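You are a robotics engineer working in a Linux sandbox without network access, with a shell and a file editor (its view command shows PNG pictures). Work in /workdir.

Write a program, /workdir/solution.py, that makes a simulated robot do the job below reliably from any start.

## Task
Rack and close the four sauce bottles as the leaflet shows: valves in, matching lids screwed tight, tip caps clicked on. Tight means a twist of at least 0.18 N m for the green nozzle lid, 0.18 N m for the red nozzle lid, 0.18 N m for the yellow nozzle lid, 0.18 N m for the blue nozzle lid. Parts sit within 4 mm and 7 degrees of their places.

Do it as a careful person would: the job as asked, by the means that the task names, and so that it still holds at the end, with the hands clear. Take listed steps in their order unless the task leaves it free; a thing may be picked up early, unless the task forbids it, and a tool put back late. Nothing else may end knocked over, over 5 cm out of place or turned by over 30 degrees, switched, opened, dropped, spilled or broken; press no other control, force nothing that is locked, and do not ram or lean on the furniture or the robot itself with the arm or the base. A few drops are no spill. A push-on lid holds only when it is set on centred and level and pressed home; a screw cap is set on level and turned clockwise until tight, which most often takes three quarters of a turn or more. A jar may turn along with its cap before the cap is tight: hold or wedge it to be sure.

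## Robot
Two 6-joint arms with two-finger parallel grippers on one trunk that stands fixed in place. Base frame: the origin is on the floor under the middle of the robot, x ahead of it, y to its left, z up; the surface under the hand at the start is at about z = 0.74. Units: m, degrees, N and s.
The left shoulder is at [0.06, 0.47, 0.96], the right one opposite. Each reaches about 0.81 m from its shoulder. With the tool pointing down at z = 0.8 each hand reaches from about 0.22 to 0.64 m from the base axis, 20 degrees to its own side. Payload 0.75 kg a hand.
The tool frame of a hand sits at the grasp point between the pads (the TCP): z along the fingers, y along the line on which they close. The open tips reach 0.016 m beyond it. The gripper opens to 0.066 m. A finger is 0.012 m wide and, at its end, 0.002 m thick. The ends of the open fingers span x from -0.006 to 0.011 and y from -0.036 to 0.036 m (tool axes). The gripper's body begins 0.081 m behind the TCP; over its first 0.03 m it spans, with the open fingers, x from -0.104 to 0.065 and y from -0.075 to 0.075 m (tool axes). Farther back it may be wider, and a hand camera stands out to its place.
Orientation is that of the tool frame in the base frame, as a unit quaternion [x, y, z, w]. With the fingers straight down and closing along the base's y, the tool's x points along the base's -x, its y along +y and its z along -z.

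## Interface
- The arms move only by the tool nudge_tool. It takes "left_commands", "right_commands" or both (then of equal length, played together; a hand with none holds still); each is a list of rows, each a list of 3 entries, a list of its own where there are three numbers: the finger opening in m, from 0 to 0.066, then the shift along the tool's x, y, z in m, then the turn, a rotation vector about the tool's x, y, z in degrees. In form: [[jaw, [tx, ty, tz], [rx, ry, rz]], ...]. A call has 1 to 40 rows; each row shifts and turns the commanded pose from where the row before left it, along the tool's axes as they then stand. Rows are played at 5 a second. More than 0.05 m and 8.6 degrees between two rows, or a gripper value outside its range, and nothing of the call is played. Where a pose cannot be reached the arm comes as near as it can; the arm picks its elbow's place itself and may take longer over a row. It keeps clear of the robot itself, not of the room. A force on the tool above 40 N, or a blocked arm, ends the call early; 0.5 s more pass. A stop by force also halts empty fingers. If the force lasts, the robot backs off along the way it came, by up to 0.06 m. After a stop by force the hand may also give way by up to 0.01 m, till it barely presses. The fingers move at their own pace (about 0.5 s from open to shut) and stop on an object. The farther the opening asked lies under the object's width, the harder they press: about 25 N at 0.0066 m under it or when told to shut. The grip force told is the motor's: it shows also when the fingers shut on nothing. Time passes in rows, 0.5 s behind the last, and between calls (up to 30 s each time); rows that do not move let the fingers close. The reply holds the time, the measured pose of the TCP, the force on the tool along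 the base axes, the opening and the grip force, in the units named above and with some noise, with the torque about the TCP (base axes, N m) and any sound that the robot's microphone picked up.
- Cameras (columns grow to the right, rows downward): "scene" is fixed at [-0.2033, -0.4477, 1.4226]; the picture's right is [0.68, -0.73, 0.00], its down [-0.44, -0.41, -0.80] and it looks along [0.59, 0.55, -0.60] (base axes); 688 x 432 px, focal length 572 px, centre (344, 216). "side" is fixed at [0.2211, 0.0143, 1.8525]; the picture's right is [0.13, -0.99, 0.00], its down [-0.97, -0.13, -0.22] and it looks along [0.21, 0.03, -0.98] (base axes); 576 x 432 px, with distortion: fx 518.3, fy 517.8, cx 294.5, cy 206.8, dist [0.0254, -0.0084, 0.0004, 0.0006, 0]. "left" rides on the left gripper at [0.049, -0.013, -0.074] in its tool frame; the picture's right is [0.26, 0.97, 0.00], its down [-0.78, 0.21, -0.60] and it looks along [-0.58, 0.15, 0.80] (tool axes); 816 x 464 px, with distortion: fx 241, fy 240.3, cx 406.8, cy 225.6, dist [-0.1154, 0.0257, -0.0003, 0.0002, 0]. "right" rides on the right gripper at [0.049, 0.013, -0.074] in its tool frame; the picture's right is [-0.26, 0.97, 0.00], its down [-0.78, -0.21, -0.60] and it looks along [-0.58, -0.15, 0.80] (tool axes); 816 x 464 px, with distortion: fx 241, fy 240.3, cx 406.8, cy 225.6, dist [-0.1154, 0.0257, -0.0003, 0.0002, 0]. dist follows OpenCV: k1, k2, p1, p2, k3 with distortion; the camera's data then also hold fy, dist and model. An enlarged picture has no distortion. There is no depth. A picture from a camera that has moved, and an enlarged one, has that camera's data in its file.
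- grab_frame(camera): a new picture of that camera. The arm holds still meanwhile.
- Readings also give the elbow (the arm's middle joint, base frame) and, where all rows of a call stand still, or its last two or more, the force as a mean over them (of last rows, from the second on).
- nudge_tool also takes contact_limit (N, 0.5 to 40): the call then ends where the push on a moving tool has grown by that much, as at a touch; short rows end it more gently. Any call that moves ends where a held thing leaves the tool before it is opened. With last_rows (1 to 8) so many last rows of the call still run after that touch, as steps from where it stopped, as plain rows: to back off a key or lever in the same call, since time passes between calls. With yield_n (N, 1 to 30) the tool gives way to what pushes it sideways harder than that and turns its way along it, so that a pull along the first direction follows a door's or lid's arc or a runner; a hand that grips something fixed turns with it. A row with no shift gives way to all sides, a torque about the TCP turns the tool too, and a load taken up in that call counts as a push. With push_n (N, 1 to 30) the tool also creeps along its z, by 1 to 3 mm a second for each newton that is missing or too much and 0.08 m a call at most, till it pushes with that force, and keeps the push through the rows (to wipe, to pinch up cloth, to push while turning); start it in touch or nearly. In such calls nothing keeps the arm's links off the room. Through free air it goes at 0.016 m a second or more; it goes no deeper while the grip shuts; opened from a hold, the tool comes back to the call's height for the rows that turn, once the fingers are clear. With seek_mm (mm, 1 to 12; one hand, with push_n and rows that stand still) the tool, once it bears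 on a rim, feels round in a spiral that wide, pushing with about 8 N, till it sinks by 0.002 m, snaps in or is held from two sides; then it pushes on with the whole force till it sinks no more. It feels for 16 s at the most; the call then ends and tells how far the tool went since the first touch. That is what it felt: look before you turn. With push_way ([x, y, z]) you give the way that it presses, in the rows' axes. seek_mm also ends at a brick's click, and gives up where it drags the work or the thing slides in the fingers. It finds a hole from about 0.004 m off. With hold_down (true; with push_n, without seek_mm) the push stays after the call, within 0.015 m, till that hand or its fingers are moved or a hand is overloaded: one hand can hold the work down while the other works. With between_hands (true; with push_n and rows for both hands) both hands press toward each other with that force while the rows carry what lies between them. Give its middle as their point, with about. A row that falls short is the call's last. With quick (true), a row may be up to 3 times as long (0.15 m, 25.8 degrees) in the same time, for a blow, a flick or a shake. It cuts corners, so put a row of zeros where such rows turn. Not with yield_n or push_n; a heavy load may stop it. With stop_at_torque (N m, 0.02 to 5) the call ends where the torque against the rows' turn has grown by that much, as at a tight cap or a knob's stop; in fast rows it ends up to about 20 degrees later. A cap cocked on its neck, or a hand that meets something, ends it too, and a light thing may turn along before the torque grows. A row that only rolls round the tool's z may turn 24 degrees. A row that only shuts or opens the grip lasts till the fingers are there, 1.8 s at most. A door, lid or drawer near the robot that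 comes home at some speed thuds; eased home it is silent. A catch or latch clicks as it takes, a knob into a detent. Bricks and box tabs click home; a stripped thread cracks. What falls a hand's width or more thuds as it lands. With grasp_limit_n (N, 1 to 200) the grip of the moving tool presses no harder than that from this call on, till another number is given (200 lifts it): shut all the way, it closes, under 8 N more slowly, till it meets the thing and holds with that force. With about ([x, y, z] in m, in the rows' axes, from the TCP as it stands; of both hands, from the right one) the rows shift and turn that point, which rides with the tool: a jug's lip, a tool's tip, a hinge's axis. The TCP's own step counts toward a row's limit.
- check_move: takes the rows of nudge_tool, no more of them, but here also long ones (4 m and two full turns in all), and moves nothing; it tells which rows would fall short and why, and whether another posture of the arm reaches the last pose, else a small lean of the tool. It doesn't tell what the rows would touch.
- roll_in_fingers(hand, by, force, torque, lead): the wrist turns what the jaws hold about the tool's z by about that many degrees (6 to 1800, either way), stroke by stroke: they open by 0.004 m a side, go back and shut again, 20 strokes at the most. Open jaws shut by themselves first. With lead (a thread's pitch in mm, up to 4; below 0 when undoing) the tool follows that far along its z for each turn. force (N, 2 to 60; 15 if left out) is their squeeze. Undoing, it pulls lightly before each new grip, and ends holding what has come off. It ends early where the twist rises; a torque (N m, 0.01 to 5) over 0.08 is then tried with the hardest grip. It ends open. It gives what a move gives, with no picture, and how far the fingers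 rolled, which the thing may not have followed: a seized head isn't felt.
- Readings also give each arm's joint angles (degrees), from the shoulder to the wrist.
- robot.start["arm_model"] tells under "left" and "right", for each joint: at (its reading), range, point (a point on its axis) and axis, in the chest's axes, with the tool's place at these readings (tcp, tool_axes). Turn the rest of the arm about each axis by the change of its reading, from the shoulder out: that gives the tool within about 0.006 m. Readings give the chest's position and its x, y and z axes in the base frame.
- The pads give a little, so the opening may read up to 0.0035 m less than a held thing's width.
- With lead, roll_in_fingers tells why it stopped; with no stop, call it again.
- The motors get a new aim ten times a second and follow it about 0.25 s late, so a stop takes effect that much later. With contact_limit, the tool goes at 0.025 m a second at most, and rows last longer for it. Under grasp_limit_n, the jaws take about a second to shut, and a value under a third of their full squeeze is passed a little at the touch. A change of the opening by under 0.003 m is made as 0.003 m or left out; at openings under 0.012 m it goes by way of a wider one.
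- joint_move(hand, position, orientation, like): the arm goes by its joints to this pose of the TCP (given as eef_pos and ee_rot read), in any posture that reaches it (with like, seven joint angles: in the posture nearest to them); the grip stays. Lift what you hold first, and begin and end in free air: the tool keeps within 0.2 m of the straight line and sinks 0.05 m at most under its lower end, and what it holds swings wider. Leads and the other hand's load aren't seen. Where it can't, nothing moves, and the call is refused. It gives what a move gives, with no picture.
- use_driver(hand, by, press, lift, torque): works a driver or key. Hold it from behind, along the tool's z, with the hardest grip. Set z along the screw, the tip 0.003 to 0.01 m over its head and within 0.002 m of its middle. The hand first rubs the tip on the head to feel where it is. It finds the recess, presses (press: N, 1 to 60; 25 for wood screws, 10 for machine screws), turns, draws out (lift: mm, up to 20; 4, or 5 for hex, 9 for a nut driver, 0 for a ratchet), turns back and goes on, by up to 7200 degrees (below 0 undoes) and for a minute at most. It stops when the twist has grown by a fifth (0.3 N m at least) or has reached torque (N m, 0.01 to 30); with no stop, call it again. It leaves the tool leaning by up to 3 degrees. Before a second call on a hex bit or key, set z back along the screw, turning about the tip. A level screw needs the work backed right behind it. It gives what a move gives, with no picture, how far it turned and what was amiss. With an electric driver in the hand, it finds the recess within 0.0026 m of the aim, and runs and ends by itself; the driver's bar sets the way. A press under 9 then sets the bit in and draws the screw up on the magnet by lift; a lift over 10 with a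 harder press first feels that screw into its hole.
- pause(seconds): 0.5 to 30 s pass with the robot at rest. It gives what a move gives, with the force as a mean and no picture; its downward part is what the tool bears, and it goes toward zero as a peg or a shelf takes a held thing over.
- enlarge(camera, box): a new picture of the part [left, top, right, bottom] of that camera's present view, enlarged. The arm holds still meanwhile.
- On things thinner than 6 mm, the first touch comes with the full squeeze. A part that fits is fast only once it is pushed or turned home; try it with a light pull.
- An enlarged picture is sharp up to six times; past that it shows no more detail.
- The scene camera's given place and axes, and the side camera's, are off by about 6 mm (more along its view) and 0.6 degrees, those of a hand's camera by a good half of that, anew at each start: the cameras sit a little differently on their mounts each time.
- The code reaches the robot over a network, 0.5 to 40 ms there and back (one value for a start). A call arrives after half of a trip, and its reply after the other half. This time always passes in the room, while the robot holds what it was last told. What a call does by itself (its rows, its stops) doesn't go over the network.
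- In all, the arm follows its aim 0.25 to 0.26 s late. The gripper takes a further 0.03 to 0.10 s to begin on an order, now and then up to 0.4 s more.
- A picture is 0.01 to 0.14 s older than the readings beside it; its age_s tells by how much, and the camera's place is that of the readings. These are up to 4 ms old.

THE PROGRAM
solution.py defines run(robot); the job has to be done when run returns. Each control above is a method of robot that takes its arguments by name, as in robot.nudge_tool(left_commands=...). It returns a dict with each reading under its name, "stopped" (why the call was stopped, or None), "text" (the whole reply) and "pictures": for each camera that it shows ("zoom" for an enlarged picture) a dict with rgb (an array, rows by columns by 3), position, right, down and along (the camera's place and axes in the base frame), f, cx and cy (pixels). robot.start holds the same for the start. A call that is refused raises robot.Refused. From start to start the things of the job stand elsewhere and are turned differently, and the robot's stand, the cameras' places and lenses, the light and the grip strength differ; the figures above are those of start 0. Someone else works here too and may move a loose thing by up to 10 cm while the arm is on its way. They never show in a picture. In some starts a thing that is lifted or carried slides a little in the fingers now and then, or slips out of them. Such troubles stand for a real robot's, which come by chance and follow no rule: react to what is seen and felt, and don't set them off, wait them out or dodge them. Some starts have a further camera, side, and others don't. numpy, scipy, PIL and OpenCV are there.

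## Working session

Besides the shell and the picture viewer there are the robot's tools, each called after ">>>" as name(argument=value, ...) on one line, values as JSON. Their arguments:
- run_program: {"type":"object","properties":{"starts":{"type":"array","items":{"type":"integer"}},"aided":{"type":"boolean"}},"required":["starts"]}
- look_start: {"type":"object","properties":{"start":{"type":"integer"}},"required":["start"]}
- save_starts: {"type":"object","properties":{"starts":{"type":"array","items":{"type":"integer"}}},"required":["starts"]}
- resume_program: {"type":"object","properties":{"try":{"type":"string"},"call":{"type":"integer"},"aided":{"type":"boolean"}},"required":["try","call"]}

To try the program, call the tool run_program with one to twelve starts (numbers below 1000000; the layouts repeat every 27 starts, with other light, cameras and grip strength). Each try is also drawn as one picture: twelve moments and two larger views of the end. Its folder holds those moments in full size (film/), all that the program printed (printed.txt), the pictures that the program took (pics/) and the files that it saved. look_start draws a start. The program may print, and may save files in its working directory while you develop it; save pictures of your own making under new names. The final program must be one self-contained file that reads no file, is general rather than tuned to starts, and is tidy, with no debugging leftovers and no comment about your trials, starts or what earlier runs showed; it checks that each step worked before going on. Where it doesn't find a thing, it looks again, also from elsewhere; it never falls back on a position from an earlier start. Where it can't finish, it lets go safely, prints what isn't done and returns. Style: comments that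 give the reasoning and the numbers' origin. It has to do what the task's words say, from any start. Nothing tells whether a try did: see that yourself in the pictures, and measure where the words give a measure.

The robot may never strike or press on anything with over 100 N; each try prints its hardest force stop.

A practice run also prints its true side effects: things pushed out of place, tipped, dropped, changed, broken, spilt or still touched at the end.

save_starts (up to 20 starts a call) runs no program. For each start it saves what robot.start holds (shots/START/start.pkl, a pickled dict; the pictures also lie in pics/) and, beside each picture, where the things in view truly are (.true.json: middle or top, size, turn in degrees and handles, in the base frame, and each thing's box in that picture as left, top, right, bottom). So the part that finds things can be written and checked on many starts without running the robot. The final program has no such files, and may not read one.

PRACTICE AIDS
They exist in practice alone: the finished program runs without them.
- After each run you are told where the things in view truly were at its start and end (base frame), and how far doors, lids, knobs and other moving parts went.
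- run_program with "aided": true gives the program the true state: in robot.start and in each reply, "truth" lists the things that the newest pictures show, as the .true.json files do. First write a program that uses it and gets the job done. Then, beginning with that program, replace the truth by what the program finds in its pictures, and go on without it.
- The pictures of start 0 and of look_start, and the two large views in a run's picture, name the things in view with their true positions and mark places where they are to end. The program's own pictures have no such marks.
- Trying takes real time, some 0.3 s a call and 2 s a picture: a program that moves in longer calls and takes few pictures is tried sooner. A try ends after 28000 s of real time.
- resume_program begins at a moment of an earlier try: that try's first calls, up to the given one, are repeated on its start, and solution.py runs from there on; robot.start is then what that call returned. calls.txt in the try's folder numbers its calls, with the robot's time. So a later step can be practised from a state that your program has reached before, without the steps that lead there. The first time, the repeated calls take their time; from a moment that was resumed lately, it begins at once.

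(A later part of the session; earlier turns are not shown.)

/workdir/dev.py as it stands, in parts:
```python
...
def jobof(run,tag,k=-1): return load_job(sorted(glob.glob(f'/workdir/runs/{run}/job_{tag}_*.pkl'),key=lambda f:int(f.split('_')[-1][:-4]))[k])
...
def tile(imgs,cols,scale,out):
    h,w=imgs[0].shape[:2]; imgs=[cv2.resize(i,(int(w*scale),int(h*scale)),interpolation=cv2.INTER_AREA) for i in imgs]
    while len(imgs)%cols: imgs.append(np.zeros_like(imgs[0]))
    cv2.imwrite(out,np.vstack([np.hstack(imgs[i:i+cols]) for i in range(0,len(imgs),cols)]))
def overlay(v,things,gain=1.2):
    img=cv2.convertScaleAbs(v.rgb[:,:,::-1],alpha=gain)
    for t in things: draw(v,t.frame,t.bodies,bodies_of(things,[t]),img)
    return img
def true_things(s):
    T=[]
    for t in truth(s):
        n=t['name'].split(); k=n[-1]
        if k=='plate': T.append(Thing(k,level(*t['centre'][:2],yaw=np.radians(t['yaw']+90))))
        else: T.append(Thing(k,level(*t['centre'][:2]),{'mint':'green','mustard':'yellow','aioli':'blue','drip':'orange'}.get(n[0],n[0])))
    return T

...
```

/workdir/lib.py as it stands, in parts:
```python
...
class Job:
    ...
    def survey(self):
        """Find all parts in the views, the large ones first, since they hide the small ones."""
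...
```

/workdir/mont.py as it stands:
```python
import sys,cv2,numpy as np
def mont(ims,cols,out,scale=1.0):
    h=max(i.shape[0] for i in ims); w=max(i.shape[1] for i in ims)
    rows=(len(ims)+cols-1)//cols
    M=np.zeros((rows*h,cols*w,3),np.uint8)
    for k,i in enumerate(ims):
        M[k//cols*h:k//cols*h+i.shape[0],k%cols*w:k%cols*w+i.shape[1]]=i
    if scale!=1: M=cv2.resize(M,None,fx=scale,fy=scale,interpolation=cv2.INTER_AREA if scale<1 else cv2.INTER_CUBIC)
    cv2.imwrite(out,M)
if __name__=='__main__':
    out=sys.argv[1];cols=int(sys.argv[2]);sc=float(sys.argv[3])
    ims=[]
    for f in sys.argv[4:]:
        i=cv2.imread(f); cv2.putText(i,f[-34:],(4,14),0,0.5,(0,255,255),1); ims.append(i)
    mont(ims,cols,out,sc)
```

>>> run_program(starts=[2,3,4,5,7,9,10,12,14,15,20,22])

```text
start 2: the program ran to its end; ended at 60 s after 40 calls; force stops 0; side effects: none; picture: runs/031_start2/film.png
truly, at the start (base frame, m): black bottle plate middle [0.378, 0.035, 0.745], turned -89.0 degrees; mint sauce bottle middle [0.525, 0.382, 0.807], turned -8.0 degrees; drip valve middle [0.68, 0.286, 0.751], turned 43.0 degrees; red wine jus bottle middle [0.313, 0.37, 0.807], turned 91.0 degrees; drip valve middle [0.545, 0.281, 0.751], turned 63.0 degrees; mustard bottle middle [0.289, 0.242, 0.807], turned -2.0 degrees; drip valve middle [0.317, -0.191, 0.751], turned -61.0 degrees; aioli bottle middle [0.43, 0.374, 0.807], turned 61.0 degrees; drip valve middle [0.34, -0.262, 0.751], turned 115.0 degrees; green nozzle lid middle [0.444, -0.205, 0.767], turned -110.0 degrees; green tip cap middle [0.398, -0.333, 0.75], turned -171.0 degrees; red nozzle lid middle [0.585, -0.282, 0.767], turned -177.0 degrees; red tip cap middle [0.62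, -0.158, 0.75], turned 53.0 degrees; yellow nozzle lid middle [0.491, -0.28, 0.767], turned -93.0 degrees; yellow tip cap middle [0.418, 0.294, 0.75], turned 60.0 degrees; blue nozzle lid middle [0.524, -0.204, 0.767], turned 10.0 degrees
truly, at the end (base frame, m): black bottle plate middle [0.378, 0.035, 0.745], turned -89.0 degrees; mint sauce bottle middle [0.525, 0.382, 0.807], turned -8.0 degrees; drip valve middle [0.68, 0.286, 0.751], turned 43.0 degrees; red wine jus bottle middle [0.313, 0.37, 0.807], turned 91.0 degrees; drip valve middle [0.545, 0.281, 0.751], turned 63.0 degrees; mustard bottle middle [0.289, 0.242, 0.807], turned -2.0 degrees; drip valve middle [0.317, -0.191, 0.751], turned -61.0 degrees; aioli bottle middle [0.43, 0.374, 0.807], turned 61.0 degrees; drip valve middle [0.34, -0.262, 0.751], turned 115.0 degrees; green nozzle lid middle [0.444, -0.205, 0.767], turned -110.0 degrees; green tip cap middle [0.398, -0.333, 0.75], turned -171.0 degrees; red nozzle lid middle [0.585, -0.282, 0.767], turned -177.0 degrees; red tip cap middle [0.62, -0.158, 0.75], turned 53.0 degrees; yellow nozzle lid middle [0.491, -0.28, 0.767], turned -93.0 degrees; yellow tip cap middle [0.418, 0.294, 0.75], turned 60.0 degrees; blue nozzle lid middle [0.524, -0.204, 0.767], turned 10.0 degrees

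start 3: the program ran to its end; ended at 2 s after 2 calls; force stops 0; side effects: none; picture: runs/031_start3/film.png
truly, at the start (base frame, m): black bottle plate middle [0.341, -0.063, 0.745], turned -89.0 degrees; mint sauce bottle middle [0.636, 0.3, 0.807], turned -156.0 degrees; drip valve middle [0.489, 0.179, 0.751], turned 51.0 degrees; red wine jus bottle middle [0.387, 0.271, 0.807], turned -91.0 degrees; drip valve middle [0.229, 0.282, 0.751], turned 139.0 degrees; mustard bottle middle [0.36, 0.164, 0.807], turned 5.0 degrees; drip valve middle [0.37, -0.388, 0.751], turned -69.0 degrees; aioli bottle middle [0.243, 0.126, 0.807], turned -46.0 degrees; drip valve middle [0.236, -0.319, 0.751], turned 78.0 degrees; green nozzle lid middle [0.413, -0.317, 0.767], turned 4.0 degrees; green tip cap middle [0.249, -0.091, 0.75], turned -13.0 degrees; red nozzle lid middle [0.484, -0.41, 0.767], turned 85.0 degrees; red tip cap middle [0.33, -0.274, 0.75], turned 102.0 degrees; yellow nozzle lid middle [0.247, -0.392, 0.767], turned -5.0 degrees; yellow tip cap middle [0.314, -0.355, 0.75], turned -171.0 degrees; blue nozzle lid middle [0.524, -0.32, 0.767], turned -92.0 degrees
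truly, at the end (base frame, m): black bottle plate middle [0.341, -0.063, 0.745], turned -89.0 degrees; mint sauce bottle middle [0.636, 0.3, 0.807], turned -156.0 degrees; drip valve middle [0.489, 0.179, 0.751], turned 51.0 degrees; red wine jus bottle middle [0.387, 0.271, 0.807], turned -91.0 degrees; drip valve middle [0.229, 0.282, 0.751], turned 139.0 degrees; mustard bottle middle [0.36, 0.164, 0.807], turned 5.0 degrees; drip valve middle [0.37, -0.388, 0.751], turned -69.0 degrees; aioli bottle middle [0.243, 0.126, 0.807], turned -46.0 degrees; drip valve middle [0.236, -0.319, 0.751], turned 78.0 degrees; green nozzle lid middle [0.413, -0.317, 0.767], turned 4.0 degrees; green tip cap middle [0.249, -0.091, 0.75], turned -13.0 degrees; red nozzle lid middle [0.484, -0.41, 0.767], turned 85.0 degrees; red tip cap middle [0.33, -0.274, 0.75], turned 102.0 degrees; yellow nozzle lid middle [0.247, -0.392, 0.767], turned -5.0 degrees; yellow tip cap middle [0.314, -0.355, 0.75], turned -171.0 degrees; blue nozzle lid middle [0.524, -0.32, 0.767], turned -92.0 degrees
m in job.arms})
              ~~~~~~~~^^^^^^^^^^^^^^^^^^^^^^^^^^^^^^^^^^^^^^^^^^^^^^^^^^^^^^^^^^^^^^^^^^^^^^^^^^^^^^^^^^^^^^^
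  File "solution.py", line 693, in aims
    joints = self.joints_for(goal, last)
  File "solution.py", line 684, in joints_for
    raise Trouble(f"the {self.hand} arm cannot reach {goal[:3, 3].round(3)}")
<run_path>.Trouble: the left arm cannot reach [ 0.287 -0.012  1.05 ]

start 4: the program ran to its end; ended at 59 s after 40 calls; force stops 0; side effects: none; picture: runs/031_start4/film.png
truly, at the start (base frame, m): black bottle plate middle [0.438, 0.035, 0.745], turned -90.0 degrees; mint sauce bottle middle [0.412, 0.379, 0.807], turned 107.0 degrees; drip valve middle [0.339, 0.077, 0.751], turned -138.0 degrees; red wine jus bottle middle [0.345, 0.193, 0.807], turned -7.0 degrees; drip valve middle [0.581, 0.383, 0.751], turned 136.0 degrees; mustard bottle middle [0.422, 0.278, 0.807], turned 90.0 degrees; drip valve middle [0.35, -0.18, 0.751], turned -65.0 degrees; aioli bottle middle [0.498, 0.365, 0.807], turned -116.0 degrees; drip valve middle [0.356, -0.052, 0.751], turned -173.0 degrees; green nozzle lid middle [0.489, -0.233, 0.767], turned -162.0 degrees; green tip cap middle [0.452, -0.292, 0.75], turned 172.0 degrees; red nozzle lid middle [0.577, -0.282, 0.767], turned 171.0 degrees; red tip cap middle [0.299, -0.098, 0.75], turned -123.0 degrees; yellow nozzle lid middle [0.7, -0.273, 0.767], turned 155.0 degrees; yellow tip cap middle [0.4, -0.304, 0.75], turned -104.0 degrees; blue nozzle lid middle [0.575, -0.196, 0.767], turned -99.0 degrees
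truly, at the end (base frame, m): black bottle plate middle [0.438, 0.035, 0.745], turned -90.0 degrees; mint sauce bottle middle [0.412, 0.379, 0.807], turned 107.0 degrees; drip valve middle [0.339, 0.077, 0.751], turned -138.0 degrees; red wine jus bottle middle [0.345, 0.193, 0.807], turned -7.0 degrees; drip valve middle [0.581, 0.383, 0.751], turned 136.0 degrees; mustard bottle middle [0.422, 0.278, 0.807], turned 90.0 degrees; drip valve middle [0.35, -0.18, 0.751], turned -65.0 degrees; aioli bottle middle [0.498, 0.365, 0.807], turned -116.0 degrees; drip valve middle [0.356, -0.052, 0.751], turned -173.0 degrees; green nozzle lid middle [0.489, -0.233, 0.767], turned -162.0 degrees; green tip cap middle [0.452, -0.292, 0.75], turned 172.0 degrees; red nozzle lid middle [0.577, -0.282, 0.767], turned 171.0 degrees; red tip cap middle [0.299, -0.098, 0.75], turned -123.0 degrees; yellow nozzle lid middle [0.7, -0.273, 0.767], turned 155.0 degrees; yellow tip cap middle [0.4, -0.304, 0.75], turned -104.0 degrees; blue nozzle lid middle [0.575, -0.196, 0.767], turned -99.0 degrees

start 5: the program ran to its end; ended at 59 s after 40 calls; force stops 0; side effects: none; picture: runs/031_start5/film.png
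truly, at the start (base frame, m): black bottle plate middle [0.338, 0.085, 0.745], turned -90.0 degrees; mint sauce bottle middle [0.561, 0.412, 0.807], turned -106.0 degrees; drip valve middle [0.256, 0.438, 0.751], turned -107.0 degrees; red wine jus bottle middle [0.403, 0.318, 0.807], turned -171.0 degrees; drip valve middle [0.333, 0.412, 0.751], turned 69.0 degrees; mustard bottle middle [0.502, 0.312, 0.807], turned -95.0 degrees; drip valve middle [0.636, -0.224, 0.751], turned 54.0 degrees; aioli bottle middle [0.237, 0.257, 0.807], turned 114.0 degrees; drip valve middle [0.224, -0.208, 0.751], turned 173.0 degrees; green nozzle lid middle [0.386, -0.224, 0.767], turned -179.0 degrees; green tip cap middle [0.237, -0.159, 0.75], turned -16.0 degrees; red nozzle lid middle [0.427, -0.142, 0.767], turned 11.0 degrees; red tip cap middle [0.296, -0.162, 0.75], turned -171.0 degrees; yellow nozzle lid middle [0.303, -0.225, 0.767], turned -163.0 degrees; yellow tip cap middle [0.251, 0.069, 0.75], turned -87.0 degrees; blue nozzle lid middle [0.548, -0.124, 0.767], turned -90.0 degrees
truly, at the end (base frame, m): black bottle plate middle [0.338, 0.085, 0.745], turned -90.0 degrees; mint sauce bottle middle [0.561, 0.412, 0.807], turned -106.0 degrees; drip valve middle [0.256, 0.438, 0.751], turned -107.0 degrees; red wine jus bottle middle [0.403, 0.318, 0.807], turned -171.0 degrees; drip valve middle [0.333, 0.412, 0.751], turned 69.0 degrees; mustard bottle middle [0.502, 0.312, 0.807], turned -95.0 degrees; drip valve middle [0.636, -0.224, 0.751], turned 54.0 degrees; aioli bottle middle [0.237, 0.257, 0.807], turned 114.0 degrees; drip valve middle [0.224, -0.208, 0.751], turned 173.0 degrees; green nozzle lid middle [0.386, -0.224, 0.767], turned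 -179.0 degrees; green tip cap middle [0.237, -0.159, 0.75], turned -16.0 degrees; red nozzle lid middle [0.427, -0.142, 0.767], turned 11.0 degrees; red tip cap middle [0.296, -0.162, 0.75], turned -171.0 degrees; yellow nozzle lid middle [0.303, -0.225, 0.767], turned -163.0 degrees; yellow tip cap middle [0.251, 0.069, 0.75], turned -87.0 degrees; blue nozzle lid middle [0.548, -0.124, 0.767], turned -90.0 degrees

start 7: the program ran to its end; ended at 59 s after 40 calls; force stops 0; side effects: none; picture: runs/031_start7/film.png
truly, at the start (base frame, m): black bottle plate middle [0.376, 0.039, 0.745], turned -91.0 degrees; mint sauce bottle middle [0.523, 0.394, 0.807], turned -2.0 degrees; drip valve middle [0.327, 0.26, 0.751], turned -107.0 degrees; red wine jus bottle middle [0.427, 0.275, 0.807], turned -75.0 degrees; drip valve middle [0.304, 0.343, 0.751], turned 65.0 degrees; mustard bottle middle [0.52, 0.281, 0.807], turned -100.0 degrees; drip valve middle [0.344, -0.18, 0.751], turned 3.0 degrees; aioli bottle middle [0.439, 0.399, 0.807], turned 10.0 degrees; drip valve middle [0.354, -0.281, 0.751], turned -33.0 degrees; green nozzle lid middle [0.645, -0.179, 0.767], turned -93.0 degrees; green tip cap middle [0.281, -0.093, 0.75], turned 159.0 degrees; red nozzle lid middle [0.272, -0.241, 0.767], turned -10.0 degrees; red tip cap middle [0.584, -0.1, 0.75], turned 103.0 degrees; yellow nozzle lid middle [0.465, -0.286, 0.767], turned -52.0 degrees; yellow tip cap middle [0.273, 0.087, 0.75], turned -91.0 degrees; blue nozzle lid middle [0.579, -0.266, 0.767], turned 143.0 degrees
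truly, at the end (base frame, m): black bottle plate middle [0.376, 0.039, 0.745], turned -91.0 degrees; mint sauce bottle middle [0.523, 0.394, 0.807], turned -2.0 degrees; drip valve middle [0.327, 0.26, 0.751], turned -107.0 degrees; red wine jus bottle middle [0.427, 0.275, 0.807], turned -75.0 degrees; drip valve middle [0.304, 0.343, 0.751], turned 65.0 degrees; mustard bottle middle [0.52, 0.281, 0.807], turned -100.0 degrees; drip valve middle [0.344, -0.18, 0.751], turned 3.0 degrees; aioli bottle middle [0.439, 0.399, 0.807], turned 10.0 degrees; drip valve middle [0.354, -0.281, 0.751], turned -33.0 degrees; green nozzle lid middle [0.645, -0.179, 0.767], turned -93.0 degrees; green tip cap middle [0.281, -0.093, 0.75], turned 159.0 degrees; red nozzle lid middle [0.272, -0.241, 0.767], turned -10.0 degrees; red tip cap middle [0.584, -0.1, 0.75], turned 103.0 degrees; yellow nozzle lid middle [0.465, -0.286, 0.767], turned -52.0 degrees; yellow tip cap middle [0.273, 0.087, 0.75], turned -91.0 degrees; blue nozzle lid middle [0.579, -0.266, 0.767], turned 143.0 degrees

start 9: the program ran to its end; ended at 59 s after 40 calls; force stops 0; side effects: none; picture: runs/031_start9/film.png
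truly, at the start (base frame, m): black bottle plate middle [0.338, -0.015, 0.745], turned -90.0 degrees; mint sauce bottle middle [0.302, 0.348, 0.807], turned 78.0 degrees; drip valve middle [0.409, 0.234, 0.751], turned 113.0 degrees; red wine jus bottle middle [0.256, 0.218, 0.807], turned 28.0 degrees; drip valve middle [0.239, 0.131, 0.751], turned 99.0 degrees; mustard bottle middle [0.638, 0.265, 0.807], turned 155.0 degrees; drip valve middle [0.281, -0.245, 0.751], turned -72.0 degrees; aioli bottle middle [0.41, 0.319, 0.807], turned 29.0 degrees; drip valve middle [0.267, -0.338, 0.751], turned -23.0 degrees; green nozzle lid middle [0.383, -0.281, 0.767], turned -90.0 degrees; green tip cap middle [0.412, -0.353, 0.75], turned 38.0 degrees; red nozzle lid middle [0.632, -0.325, 0.767], turned 11.0 degrees; red tip cap middle [0.548, -0.106, 0.75], turned -156.0 degrees; yellow nozzle lid middle [0.241, -0.167, 0.767], turned -169.0 degrees; yellow tip cap middle [0.455, -0.253, 0.75], turned -108.0 degrees; blue nozzle lid middle [0.537, -0.296, 0.767], turned 145.0 degrees
truly, at the end (base frame, m): black bottle plate middle [0.338, -0.015, 0.745], turned -90.0 degrees; mint sauce bottle middle [0.302, 0.348, 0.807], turned 78.0 degrees; drip valve middle [0.409, 0.234, 0.751], turned 113.0 degrees; red wine jus bottle middle [0.256, 0.218, 0.807], turned 28.0 degrees; drip valve middle [0.239, 0.131, 0.751], turned 99.0 degrees; mustard bottle middle [0.638, 0.265, 0.807], turned 155.0 degrees; drip valve middle [0.281, -0.245, 0.751], turned -72.0 degrees; aioli bottle middle [0.41, 0.319, 0.807], turned 29.0 degrees; drip valve middle [0.267, -0.338, 0.751], turned -23.0 degrees; green nozzle lid middle [0.383, -0.281, 0.767], turned -90.0 degrees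; green tip cap middle [0.412, -0.353, 0.75], turned 38.0 degrees; red nozzle lid middle [0.632, -0.325, 0.767], turned 11.0 degrees; red tip cap middle [0.548, -0.106, 0.75], turned -156.0 degrees; yellow nozzle lid middle [0.241, -0.167, 0.767], turned -169.0 degrees; yellow tip cap middle [0.455, -0.253, 0.75], turned -108.0 degrees; blue nozzle lid middle [0.537, -0.296, 0.767], turned 145.0 degrees

start 10: the program ran to its end; ended at 59 s after 40 calls; force stops 0; side effects: none; picture: runs/031_start10/film.png
truly, at the start (base frame, m): black bottle plate middle [0.424, -0.116, 0.745], turned -89.0 degrees; mint sauce bottle middle [0.522, 0.159, 0.807], turned -85.0 degrees; drip valve middle [0.595, 0.223, 0.751], turned 96.0 degrees; red wine jus bottle middle [0.415, 0.121, 0.807], turned -129.0 degrees; drip valve middle [0.426, 0.264, 0.751], turned 15.0 degrees; mustard bottle middle [0.596, 0.11, 0.807], turned -93.0 degrees; drip valve middle [0.344, -0.106, 0.751], turned 158.0 degrees; aioli bottle middle [0.34, 0.253, 0.807], turned -80.0 degrees; drip valve middle [0.578, -0.344, 0.751], turned -94.0 degrees; green nozzle lid middle [0.362, -0.345, 0.767], turned -30.0 degrees; green tip cap middle [0.351, -0.476, 0.75], turned -114.0 degrees; red nozzle lid middle [0.698, -0.392, 0.767], turned -56.0 degrees; red tip cap middle [0.341, 0.071, 0.75], turned -32.0 degrees; yellow nozzle lid middle [0.486, -0.384, 0.767], turned 103.0 degrees; yellow tip cap middle [0.413, -0.456, 0.75], turned 21.0 degrees; blue nozzle lid middle [0.674, -0.302, 0.767], turned -81.0 degrees
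truly, at the end (base frame, m): black bottle plate middle [0.424, -0.116, 0.745], turned -89.0 degrees; mint sauce bottle middle [0.522, 0.159, 0.807], turned -85.0 degrees; drip valve middle [0.595, 0.223, 0.751], turned 96.0 degrees; red wine jus bottle middle [0.415, 0.121, 0.807], turned -129.0 degrees; drip valve middle [0.426, 0.264, 0.751], turned 15.0 degrees; mustard bottle middle [0.596, 0.11, 0.807], turned -93.0 degrees; drip valve middle [0.344, -0.106, 0.751], turned 158.0 degrees; aioli bottle middle [0.34, 0.253, 0.807], turned -80.0 degrees; drip valve middle [0.578, -0.344, 0.751], turned -94.0 degrees; green nozzle lid middle [0.362, -0.345, 0.767], turned -30.0 degrees; green tip cap middle [0.351, -0.476, 0.75], turned -114.0 degrees; red nozzle lid middle [0.698, -0.392, 0.767], turned -56.0 degrees; red tip cap middle [0.341, 0.071, 0.75], turned -32.0 degrees; yellow nozzle lid middle [0.486, -0.384, 0.767], turned 103.0 degrees; yellow tip cap middle [0.413, -0.456, 0.75], turned 21.0 degrees; blue nozzle lid middle [0.674, -0.302, 0.767], turned -81.0 degrees

start 12: the program ran to its end; ended at 58 s after 40 calls; force stops 0; side effects: none; picture: runs/031_start12/film.png
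truly, at the start (base frame, m): black bottle plate middle [0.447, 0.043, 0.745], turned -91.0 degrees; mint sauce bottle middle [0.644, 0.518, 0.807], turned 47.0 degrees; drip valve middle [0.484, 0.351, 0.751], turned -71.0 degrees; red wine jus bottle middle [0.56, 0.355, 0.807], turned -88.0 degrees; drip valve middle [0.405, 0.32, 0.751], turned 15.0 degrees; mustard bottle middle [0.342, 0.213, 0.807], turned 4.0 degrees; drip valve middle [0.365, -0.203, 0.751], turned 152.0 degrees; aioli bottle middle [0.447, 0.46, 0.807], turned -167.0 degrees; drip valve middle [0.331, -0.297, 0.751], turned 109.0 degrees; green nozzle lid middle [0.561, -0.249, 0.767], turned -112.0 degrees; green tip cap middle [0.365, -0.05, 0.75], turned 115.0 degrees; red nozzle lid middle [0.468, -0.242, 0.767], turned -158.0 degrees; red tip cap middle [0.322, 0.397, 0.75], turned 16.0 degrees; yellow nozzle lid middle [0.718, -0.208, 0.767], turned -40.0 degrees; yellow tip cap middle [0.366, 0.093, 0.75], turned 173.0 degrees; blue nozzle lid middle [0.606, -0.166, 0.767], turned 19.0 degrees
truly, at the end (base frame, m): black bottle plate middle [0.447, 0.043, 0.745], turned -91.0 degrees; mint sauce bottle middle [0.644, 0.518, 0.807], turned 47.0 degrees; drip valve middle [0.484, 0.351, 0.751], turned -71.0 degrees; red wine jus bottle middle [0.56, 0.355, 0.807], turned -88.0 degrees; drip valve middle [0.405, 0.32, 0.751], turned 15.0 degrees; mustard bottle middle [0.342, 0.213, 0.807], turned 4.0 degrees; drip valve middle [0.365, -0.203, 0.751], turned 152.0 degrees; aioli bottle middle [0.447, 0.46, 0.807], turned -167.0 degrees; drip valve middle [0.331, -0.297, 0.751], turned 109.0 degrees; green nozzle lid middle [0.561, -0.249, 0.767], turned -112.0 degrees; green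 tip cap middle [0.365, -0.05, 0.75], turned 115.0 degrees; red nozzle lid middle [0.468, -0.242, 0.767], turned -158.0 degrees; red tip cap middle [0.322, 0.397, 0.75], turned 16.0 degrees; yellow nozzle lid middle [0.718, -0.208, 0.767], turned -40.0 degrees; yellow tip cap middle [0.366, 0.093, 0.75], turned 173.0 degrees; blue nozzle lid middle [0.606, -0.166, 0.767], turned 19.0 degrees

start 14: the program ran to its end; ended at 59 s after 40 calls; force stops 0; side effects: none; picture: runs/031_start14/film.png
truly, at the start (base frame, m): black bottle plate middle [0.439, -0.031, 0.745], turned -88.0 degrees; mint sauce bottle middle [0.345, 0.176, 0.807], turned 155.0 degrees; drip valve middle [0.516, 0.349, 0.751], turned 127.0 degrees; red wine jus bottle middle [0.453, 0.271, 0.807], turned 11.0 degrees; drip valve middle [0.369, 0.382, 0.751], turned -158.0 degrees; mustard bottle middle [0.583, 0.265, 0.807], turned -71.0 degrees; drip valve middle [0.53, -0.278, 0.751], turned -98.0 degrees; aioli bottle middle [0.327, 0.306, 0.807], turned -165.0 degrees; drip valve middle [0.341, -0.273, 0.751], turned -99.0 degrees; green nozzle lid middle [0.44, -0.302, 0.767], turned 132.0 degrees; green tip cap middle [0.364, -0.348, 0.75], turned 83.0 degrees; red nozzle lid middle [0.598, -0.313, 0.767], turned -85.0 degrees; red tip cap middle [0.464, 0.214, 0.75], turned 83.0 degrees; yellow nozzle lid middle [0.723, -0.33, 0.767], turned 105.0 degrees; yellow tip cap middle [0.349, 0.024, 0.75], turned 177.0 degrees; blue nozzle lid middle [0.352, -0.146, 0.767], turned -4.0 degrees
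truly, at the end (base frame, m): black bottle plate middle [0.439, -0.031, 0.745], turned -88.0 degrees; mint sauce bottle middle [0.345, 0.176, 0.807], turned 155.0 degrees; drip valve middle [0.516, 0.349, 0.751], turned 127.0 degrees; red wine jus bottle middle [0.453, 0.271, 0.807], turned 11.0 degrees; drip valve middle [0.369, 0.382, 0.751], turned -158.0 degrees; mustard bottle middle [0.583, 0.265, 0.807], turned -71.0 degrees; drip valve middle [0.53, -0.278, 0.751], turned -98.0 degrees; aioli bottle middle [0.327, 0.306, 0.807], turned -165.0 degrees; drip valve middle [0.341, -0.273, 0.751], turned -99.0 degrees; green nozzle lid middle [0.44, -0.302, 0.767], turned 132.0 degrees; green tip cap middle [0.364, -0.348, 0.75], turned 83.0 degrees; red nozzle lid middle [0.598, -0.313, 0.767], turned -85.0 degrees; red tip cap middle [0.464, 0.214, 0.75], turned 83.0 degrees; yellow nozzle lid middle [0.723, -0.33, 0.767], turned 105.0 degrees; yellow tip cap middle [0.349, 0.024, 0.75], turned 177.0 degrees; blue nozzle lid middle [0.352, -0.146, 0.767], turned -4.0 degrees

start 15: the program ran to its end; ended at 59 s after 40 calls; force stops 0; side effects: none; picture: runs/031_start15/film.png
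truly, at the start (base frame, m): black bottle plate middle [0.388, -0.115, 0.745], turned -90.0 degrees; mint sauce bottle middle [0.52, 0.22, 0.807], turned -91.0 degrees; drip valve middle [0.637, 0.203, 0.751], turned -84.0 degrees; red wine jus bottle middle [0.441, 0.114, 0.807], turned -99.0 degrees; drip valve middle [0.34, 0.13, 0.751], turned -107.0 degrees; mustard bottle middle [0.567, 0.143, 0.807], turned -86.0 degrees; drip valve middle [0.311, -0.273, 0.751], turned 91.0 degrees; aioli bottle middle [0.4, 0.22, 0.807], turned -109.0 degrees; drip valve middle [0.585, -0.459, 0.751], turned -72.0 degrees; green nozzle lid middle [0.456, -0.377, 0.767], turned 89.0 degrees; green tip cap middle [0.508, -0.331, 0.75], turned -1.0 degrees; red nozzle lid middle [0.694, -0.366, 0.767], turned 153.0 degrees; red tip cap middle [0.305, -0.155, 0.75], turned 33.0 degrees; yellow nozzle lid middle [0.361, -0.426, 0.767], turned 44.0 degrees; yellow tip cap middle [0.276, 0.005, 0.75], turned 77.0 degrees; blue nozzle lid middle [0.563, -0.356, 0.767], turned -85.0 degrees
truly, at the end (base frame, m): black bottle plate middle [0.388, -0.115, 0.745], turned -90.0 degrees; mint sauce bottle middle [0.52, 0.22, 0.807], turned -91.0 degrees; drip valve middle [0.637, 0.203, 0.751], turned -84.0 degrees; red wine jus bottle middle [0.441, 0.114, 0.807], turned -99.0 degrees; drip valve middle [0.34, 0.13, 0.751], turned -107.0 degrees; mustard bottle middle [0.567, 0.143, 0.807], turned -86.0 degrees; drip valve middle [0.311, -0.273, 0.751], turned 91.0 degrees; aioli bottle middle [0.4, 0.22, 0.807], turned -109.0 degrees; drip valve middle [0.585, -0.459, 0.751], turned -72.0 degrees; green nozzle lid middle [0.456, -0.377, 0.767], turned 89.0 degrees; green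 tip cap middle [0.508, -0.331, 0.75], turned -1.0 degrees; red nozzle lid middle [0.694, -0.366, 0.767], turned 153.0 degrees; red tip cap middle [0.305, -0.155, 0.75], turned 33.0 degrees; yellow nozzle lid middle [0.361, -0.426, 0.767], turned 44.0 degrees; yellow tip cap middle [0.276, 0.005, 0.75], turned 77.0 degrees; blue nozzle lid middle [0.563, -0.356, 0.767], turned -85.0 degrees

start 20: the program ran to its end; ended at 59 s after 40 calls; force stops 0; side effects: none; picture: runs/031_start20/film.png
truly, at the start (base frame, m): black bottle plate middle [0.472, -0.071, 0.745], turned -88.0 degrees; mint sauce bottle middle [0.689, 0.276, 0.807], turned -84.0 degrees; drip valve middle [0.407, 0.286, 0.751], turned 126.0 degrees; red wine jus bottle middle [0.482, 0.208, 0.807], turned 1.0 degrees; drip valve middle [0.6, 0.322, 0.751], turned -25.0 degrees; mustard bottle middle [0.589, 0.234, 0.807], turned 37.0 degrees; drip valve middle [0.384, -0.344, 0.751], turned -22.0 degrees; aioli bottle middle [0.432, 0.368, 0.807], turned 36.0 degrees; drip valve middle [0.461, -0.339, 0.751], turned -11.0 degrees; green nozzle lid middle [0.63, -0.25, 0.767], turned 153.0 degrees; green tip cap middle [0.681, -0.141, 0.75], turned -71.0 degrees; red nozzle lid middle [0.64, -0.354, 0.767], turned 155.0 degrees; red tip cap middle [0.478, 0.137, 0.75], turned 45.0 degrees; yellow nozzle lid middle [0.777, -0.294, 0.767], turned 123.0 degrees; yellow tip cap middle [0.425, 0.17, 0.75], turned -136.0 degrees; blue nozzle lid middle [0.533, -0.316, 0.767], turned -72.0 degrees
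truly, at the end (base frame, m): black bottle plate middle [0.472, -0.071, 0.745], turned -88.0 degrees; mint sauce bottle middle [0.689, 0.276, 0.807], turned -84.0 degrees; drip valve middle [0.407, 0.286, 0.751], turned 126.0 degrees; red wine jus bottle middle [0.482, 0.208, 0.807], turned 1.0 degrees; drip valve middle [0.6, 0.322, 0.751], turned -25.0 degrees; mustard bottle middle [0.589, 0.234, 0.807], turned 37.0 degrees; drip valve middle [0.384, -0.344, 0.751], turned -22.0 degrees; aioli bottle middle [0.432, 0.368, 0.807], turned 36.0 degrees; drip valve middle [0.461, -0.339, 0.751], turned -11.0 degrees; green nozzle lid middle [0.63, -0.25, 0.767], turned 153.0 degrees; green tip cap middle [0.681, -0.141, 0.75], turned -71.0 degrees; red nozzle lid middle [0.64, -0.354, 0.767], turned 155.0 degrees; red tip cap middle [0.478, 0.137, 0.75], turned 45.0 degrees; yellow nozzle lid middle [0.777, -0.294, 0.767], turned 123.0 degrees; yellow tip cap middle [0.425, 0.17, 0.75], turned -136.0 degrees; blue nozzle lid middle [0.533, -0.316, 0.767], turned -72.0 degrees

start 22: the program ran to its end; ended at 59 s after 40 calls; force stops 0; side effects: none; picture: runs/031_start22/film.png
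truly, at the start (base frame, m): black bottle plate middle [0.342, 0.087, 0.745], turned -88.0 degrees; mint sauce bottle middle [0.657, 0.408, 0.807], turned 66.0 degrees; drip valve middle [0.207, 0.296, 0.751], turned 113.0 degrees; red wine jus bottle middle [0.422, 0.329, 0.807], turned 65.0 degrees; drip valve middle [0.272, 0.473, 0.751], turned 12.0 degrees; mustard bottle middle [0.362, 0.439, 0.807], turned -79.0 degrees; drip valve middle [0.267, -0.278, 0.751], turned -121.0 degrees; aioli bottle middle [0.255, 0.383, 0.807], turned 139.0 degrees; drip valve middle [0.247, -0.184, 0.751], turned -179.0 degrees; green nozzle lid middle [0.45, -0.165, 0.767], turned -59.0 degrees; green tip cap middle [0.2, -0.219, 0.75], turned -53.0 degrees; red nozzle lid middle [0.473, -0.246, 0.767], turned -2.0 degrees; red tip cap middle [0.215, 0.132, 0.75], turned 101.0 degrees; yellow nozzle lid middle [0.341, -0.194, 0.767], turned -167.0 degrees; yellow tip cap middle [0.27, -0.082, 0.75], turned -156.0 degrees; blue nozzle lid middle [0.653, -0.2, 0.767], turned 45.0 degrees
truly, at the end (base frame, m): black bottle plate middle [0.342, 0.087, 0.745], turned -88.0 degrees; mint sauce bottle middle [0.657, 0.408, 0.807], turned 66.0 degrees; drip valve middle [0.207, 0.296, 0.751], turned 113.0 degrees; red wine jus bottle middle [0.422, 0.329, 0.807], turned 65.0 degrees; drip valve middle [0.272, 0.473, 0.751], turned 12.0 degrees; mustard bottle middle [0.362, 0.439, 0.807], turned -79.0 degrees; drip valve middle [0.267, -0.278, 0.751], turned -121.0 degrees; aioli bottle middle [0.255, 0.383, 0.807], turned 139.0 degrees; drip valve middle [0.247, -0.184, 0.751], turned -179.0 degrees; green nozzle lid middle [0.45, -0.165, 0.767], turned -59.0 degrees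; green tip cap middle [0.2, -0.219, 0.75], turned -53.0 degrees; red nozzle lid middle [0.473, -0.246, 0.767], turned -2.0 degrees; red tip cap middle [0.215, 0.132, 0.75], turned 101.0 degrees; yellow nozzle lid middle [0.341, -0.194, 0.767], turned -167.0 degrees; yellow tip cap middle [0.27, -0.082, 0.75], turned -156.0 degrees; blue nozzle lid middle [0.653, -0.2, 0.767], turned 45.0 degrees
```

```bash
ls /workdir/runs | tail -13; ls /workdir/runs/031_start2 /workdir/runs/031_start2/pics | head -30
```

```text
030_start1
031_start10
031_start12
031_start14
031_start15
031_start2
031_start20
031_start22
031_start3
031_start4
031_start5
031_start7
031_start9
/workdir/runs/031_start2:
calls.pkl
calls.txt
dev.txt
film
film.png
job_views_40.key
job_views_40.pkl
pics
printed.txt
solution.py

/workdir/runs/031_start2/pics:
000_left.json
000_left.png
000_right.json
000_right.png
000_scene.json
000_scene.png
000_side.json
000_side.png
006_left.json
006_left.png
008_left.json
008_left.png
011_left.json
011_left.png
013_left.json
013_left.png
016_left.json
```

```bash
cd /workdir; cat > t41.py <<'E'
from dev import *
import sys,time,lib
for s in map(int,sys.argv[1:]):
    job=jobof(f'031_start{s}','views'); L=[]; lib.log=lambda *a: L.append(a); t0=time.time()
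    try: job.survey()
    except Exception as e: print(s,'ERR',e); continue
    T=true_things(s); errs=[]
    for t in T:
        d=min([np.linalg.norm((u.place-t.place)[:2]) for u in job.things if u.name==t.name or u.kind==t.kind=='plate']); errs.append((round(d*1000,1),t.name))
    print(s,'t',round(time.time()-t0),'rms',np.round(np.sqrt(np.mean([e[0]**2 for e in errs])),1),'worst',max(errs),'plate',round(L[0][1],2),'bottles',[round(l[1]+l[2],2) for l in L if l[0]=='bottle'][:6],[l[1].max() for l in L if l[0]=='colours'])
    for k in('lid','valve','cap'):
        R=[l[2] for l in L if l[0]==k]; good=[p for r in R for p in r[:-1]]; bad=[r[-1] for r in R]
        print('    ',k,'min vote',min(good),'min ev',min(good,key=lambda p:p[1]),'false',max(bad),max(bad,key=lambda p:p[0]+p[1]))
E
(python3 t41.py 2 3 4 5 7 9 2>&1 | grep -v Trace > /tmp/a.txt; python3 t41.py 4 5 7 9 >> /tmp/a.txt ) & OMP_NUM_THREADS=1 python3 t41.py 10 12 14 15 20 22 > /tmp/b.txt; wait; sed 's/np.float64//g' /tmp/a.txt /tmp/b.txt | grep -v '^  File\|^    [a-z^~]'
```

```text
2 t 16 rms 5.6 worst ((8.3), 'green bottle') plate 0.63 bottles [1.31, 1.31, 1.3, 1.35, 0.79, 0.65] [(0.03)]
     lid min vote (0.75, 0.8) min ev (0.86, 0.64) false (0.38, 0.19) (0.36, 0.27)
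     valve min vote (0.87, 0.54) min ev (0.87, 0.54) false (0.0, 0.0) (0.0, 0.0)
     cap min vote (0.8, 0.81) min ev (0.84, 0.59) false (0.04, 0.0) (0.01, 0.33)
                                             ~~~~~~~~~~~~~~~~~~~~~~~~~~~~~~~~~~~~~~~~~~~~~~~~~~~~~~~~~~~~~~~~~~~~~~~~~~~~~~~~~~~~~~~~~~~~~~~~~^^^
IndexError: list index out of range
4 t 14 rms 2.6 worst ((3.9), 'red lid') plate 0.66 bottles [1.27, 1.3, 1.3, 1.32, 0.76, 0.78] [(0.08)]
     lid min vote (0.68, 0.74) min ev (0.68, 0.74) false (0.33, 0.26) (0.33, 0.26)
     valve min vote (0.9, 0.58) min ev (0.9, 0.58) false (0.0, 0.19) (0.0, 0.19)
     cap min vote (0.86, 0.9) min ev (0.87, 0.51) false (0.01, 0.35) (0.0, 0.39)
5 t 16 rms 4.6 worst ((5.9), 'green cap') plate 0.64 bottles [1.43, 1.23, 1.23, 1.11, 0.84, 0.67] [(0.05)]
     lid min vote (0.82, 0.8) min ev (0.85, 0.72) false (0.31, 0.23) (0.31, 0.23)
     valve min vote (0.86, 0.44) min ev (0.86, 0.44) false (0.0, 0.28) (0.0, 0.28)
     cap min vote (0.87, 0.6) min ev (0.87, 0.6) false (0.08, 0.23) (0.08, 0.23)
7 t 15 rms 2.4 worst ((3.8), 'yellow lid') plate 0.66 bottles [1.44, 1.43, 1.36, 1.37, 0.76, 0.7] [(0.11)]
     lid min vote (0.75, 0.63) min ev (0.75, 0.63) false (0.35, 0.24) (0.35, 0.24)
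     valve min vote (0.92, 0.75) min ev (0.93, 0.62) false (0.0, 0.28) (0.0, 0.28)
     cap min vote (0.86, 0.9) min ev (0.88, 0.62) false (0.04, 0.22) (0.0, 0.37)
9 t 15 rms 5.4 worst ((7.9), 'green cap') plate 0.65 bottles [1.34, 1.41, 1.38, 1.21, 0.84, 0.63] [(0.03)]
     lid min vote (0.68, 0.73) min ev (0.85, 0.69) false (0.39, 0.25) (0.39, 0.25)
     valve min vote (0.9, 0.77) min ev (0.92, 0.7) false (0.0, 0.55) (0.0, 0.55)
     cap min vote (0.84, 0.69) min ev (0.86, 0.65) false (0.01, 0.36) (0.01, 0.36)
10 t 15 rms 3.0 worst ((5.1), 'green cap') plate 0.63 bottles [1.28, 1.33, 1.24, 1.11, 0.74, 0.74] [(0.03)]
     lid min vote (0.74, 0.68) min ev (0.89, 0.59) false (0.39, 0.24) (0.39, 0.24)
     valve min vote (0.9, 0.67) min ev (0.95, 0.61) false (0.0, 0.2) (0.0, 0.2)
     cap min vote (0.82, 0.68) min ev (0.93, 0.27) false (0.02, 0.44) (0.02, 0.44)
12 t 14 rms 153.8 worst ((609.1), 'yellow lid') plate 0.72 bottles [1.33, 1.21, 1.21, 1.17, 0.79, 0.66] [(0.05)]
     lid min vote (0.75, 0.28) min ev (0.75, 0.28) false (0.65, 0.29) (0.65, 0.29)
     valve min vote (0.0, 0.19) min ev (0.0, 0.19) false (0.0, 0.53) (0.0, 0.53)
     cap min vote (0.64, 0.74) min ev (0.93, 0.72) false (0.23, 0.34) (0.23, 0.34)
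14 t 13 rms 4.4 worst ((6.5), 'yellow lid') plate 0.66 bottles [1.46, 1.33, 1.33, 1.33, 0.74, 0.74] [(0.07)]
     lid min vote (0.64, 0.73) min ev (0.86, 0.73) false (0.42, 0.28) (0.42, 0.28)
     valve min vote (0.43, 0.66) min ev (0.88, 0.59) false (0.0, 0.18) (0.0, 0.18)
     cap min vote (0.86, 0.75) min ev (0.88, 0.71) false (0.09, 0.0) (0.01, 0.33)
15 t 13 rms 91.1 worst ((327.2), 'valve') plate 0.7 bottles [1.43, 1.22, 1.18, 1.21, 0.73, 0.71] [(0.04)]
     lid min vote (0.64, 0.77) min ev (0.77, 0.31) false (0.56, 0.75) (0.56, 0.75)
     valve min vote (0.01, 0.34) min ev (0.01, 0.34) false (0.01, 0.22) (0.01, 0.22)
     cap min vote (0.55, 0.54) min ev (0.55, 0.54) false (0.26, 0.35) (0.26, 0.35)
20 t 14 rms 8.6 worst ((11.4), 'valve') plate 0.66 bottles [1.4, 1.35, 1.25, 1.19, 0.81, 0.79] [(0.02)]
     lid min vote (0.62, 0.75) min ev (0.9, 0.69) false (0.31, 0.14) (0.29, 0.31)
     valve min vote (0.91, 0.7) min ev (0.91, 0.7) false (0.0, 0.57) (0.0, 0.57)
     cap min vote (0.89, 0.73) min ev (0.92, 0.62) false (0.06, 0.0) (0.01, 0.36)
22 t 11 rms 5.5 worst ((8.1), 'green cap') plate 0.64 bottles [1.49, 1.3, 1.39, 1.29, 0.88, 0.72] [(0.05)]
     lid min vote (0.69, 0.74) min ev (0.83, 0.65) false (0.35, 0.22) (0.35, 0.22)
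     valve min vote (0.81, 0.74) min ev (0.84, 0.64) false (0.0, 0.0) (0.0, 0.0)
     cap min vote (0.72, 0.84) min ev (0.93, 0.68) false (0.06, 0.0) (0.0, 0.45)
```

```bash
cd /workdir; cat > t42.py <<'E'
from dev import *
import sys,time,lib,pickle
s=int(sys.argv[1]); job=jobof(f'031_start{s}','views'); job.survey()
for t in job.things: print(t.name,(t.place*1000).round(0)[:2],end='; ')
tile([overlay(v,job.things) for v in job.views],4,0.6,f'v/m{s}.jpg')
E
python3 t42.py 12 | grep -v bottle\ 0 | sed 's/np.float64//g' & python3 t42.py 15 | grep -v bottle\ 0| sed 's/np.float64//g' > /tmp/b.txt; wait; echo; cat /tmp/b.txt
```

```text
plate 0.7175
colours [0.03, 0.05, 0.02, 0.01]
lid green [(0.86, 0.73), (0.25, 0.23)]
lid red [(0.8, 0.74), (0.27, 0.22)]
lid yellow [(0.75, 0.28), (0.65, 0.29)]
lid blue [(0.85, 0.81), (0.33, 0.24)]
valve orange [(0.35, 0.56), (0.28, 0.73), (0.24, 0.68), (0.0, 0.19), (0.0, 0.53)]
cap green [(0.93, 0.72), (0.01, 0.31)]
cap red [(0.88, 0.83), (0.0, 0.28)]
cap yellow [(0.64, 0.74), (0.23, 0.34)]
cap blue [(0.93, 0.81), (0.0, 0.0)]
rack [563.  80.]; plate [447.  38.]; leaflet [726. 104.]; red bottle [564. 352.]; yellow bottle [343. 208.]; green bottle [653. 519.]; blue bottle [449. 454.]; green lid [ 559. -254.]; red lid [ 467. -248.]; yellow lid [408. 316.]; blue lid [ 607. -172.]; valve [486. 348.]; valve [ 364. -207.]; valve [ 329. -301.]; valve [ 750. -301.]; green cap [365. -54.]; red cap [323. 394.]; yellow cap [367.  90.]; blue cap [378. 124.]; 

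plate 0.7022
colours [0.02, 0.04, 0.01, 0.0]
lid green [(0.86, 0.83), (0.24, 0.17)]
lid red [(0.64, 0.77), (0.29, 0.19)]
lid yellow [(0.77, 0.31), (0.56, 0.75)]
lid blue [(0.85, 0.82), (0.32, 0.29)]
valve orange [(0.88, 0.51), (0.87, 0.55), (0.72, 0.7), (0.01, 0.34), (0.01, 0.22)]
cap green [(0.92, 0.59), (0.0, 0.26)]
cap red [(0.9, 0.95), (0.0, 0.25)]
cap yellow [(0.55, 0.54), (0.26, 0.35)]
cap blue [(0.86, 0.94), (0.01, 0.22)]
rack [ 507. -116.]; plate [ 383. -116.]; leaflet [676. -65.]; red bottle [437. 113.]; green bottle [516. 220.]; yellow bottle [565. 144.]; blue bottle [395. 218.]; green lid [ 451. -378.]; red lid [ 689. -368.]; yellow lid [ 305. -277.]; blue lid [ 557. -357.]; valve [ 579. -460.]; valve [632. 201.]; valve [335. 130.]; valve [545. 146.]; green cap [ 503. -333.]; red cap [ 299. -156.]; yellow cap [272.   4.]; blue cap [ 584. -242.]; 
```

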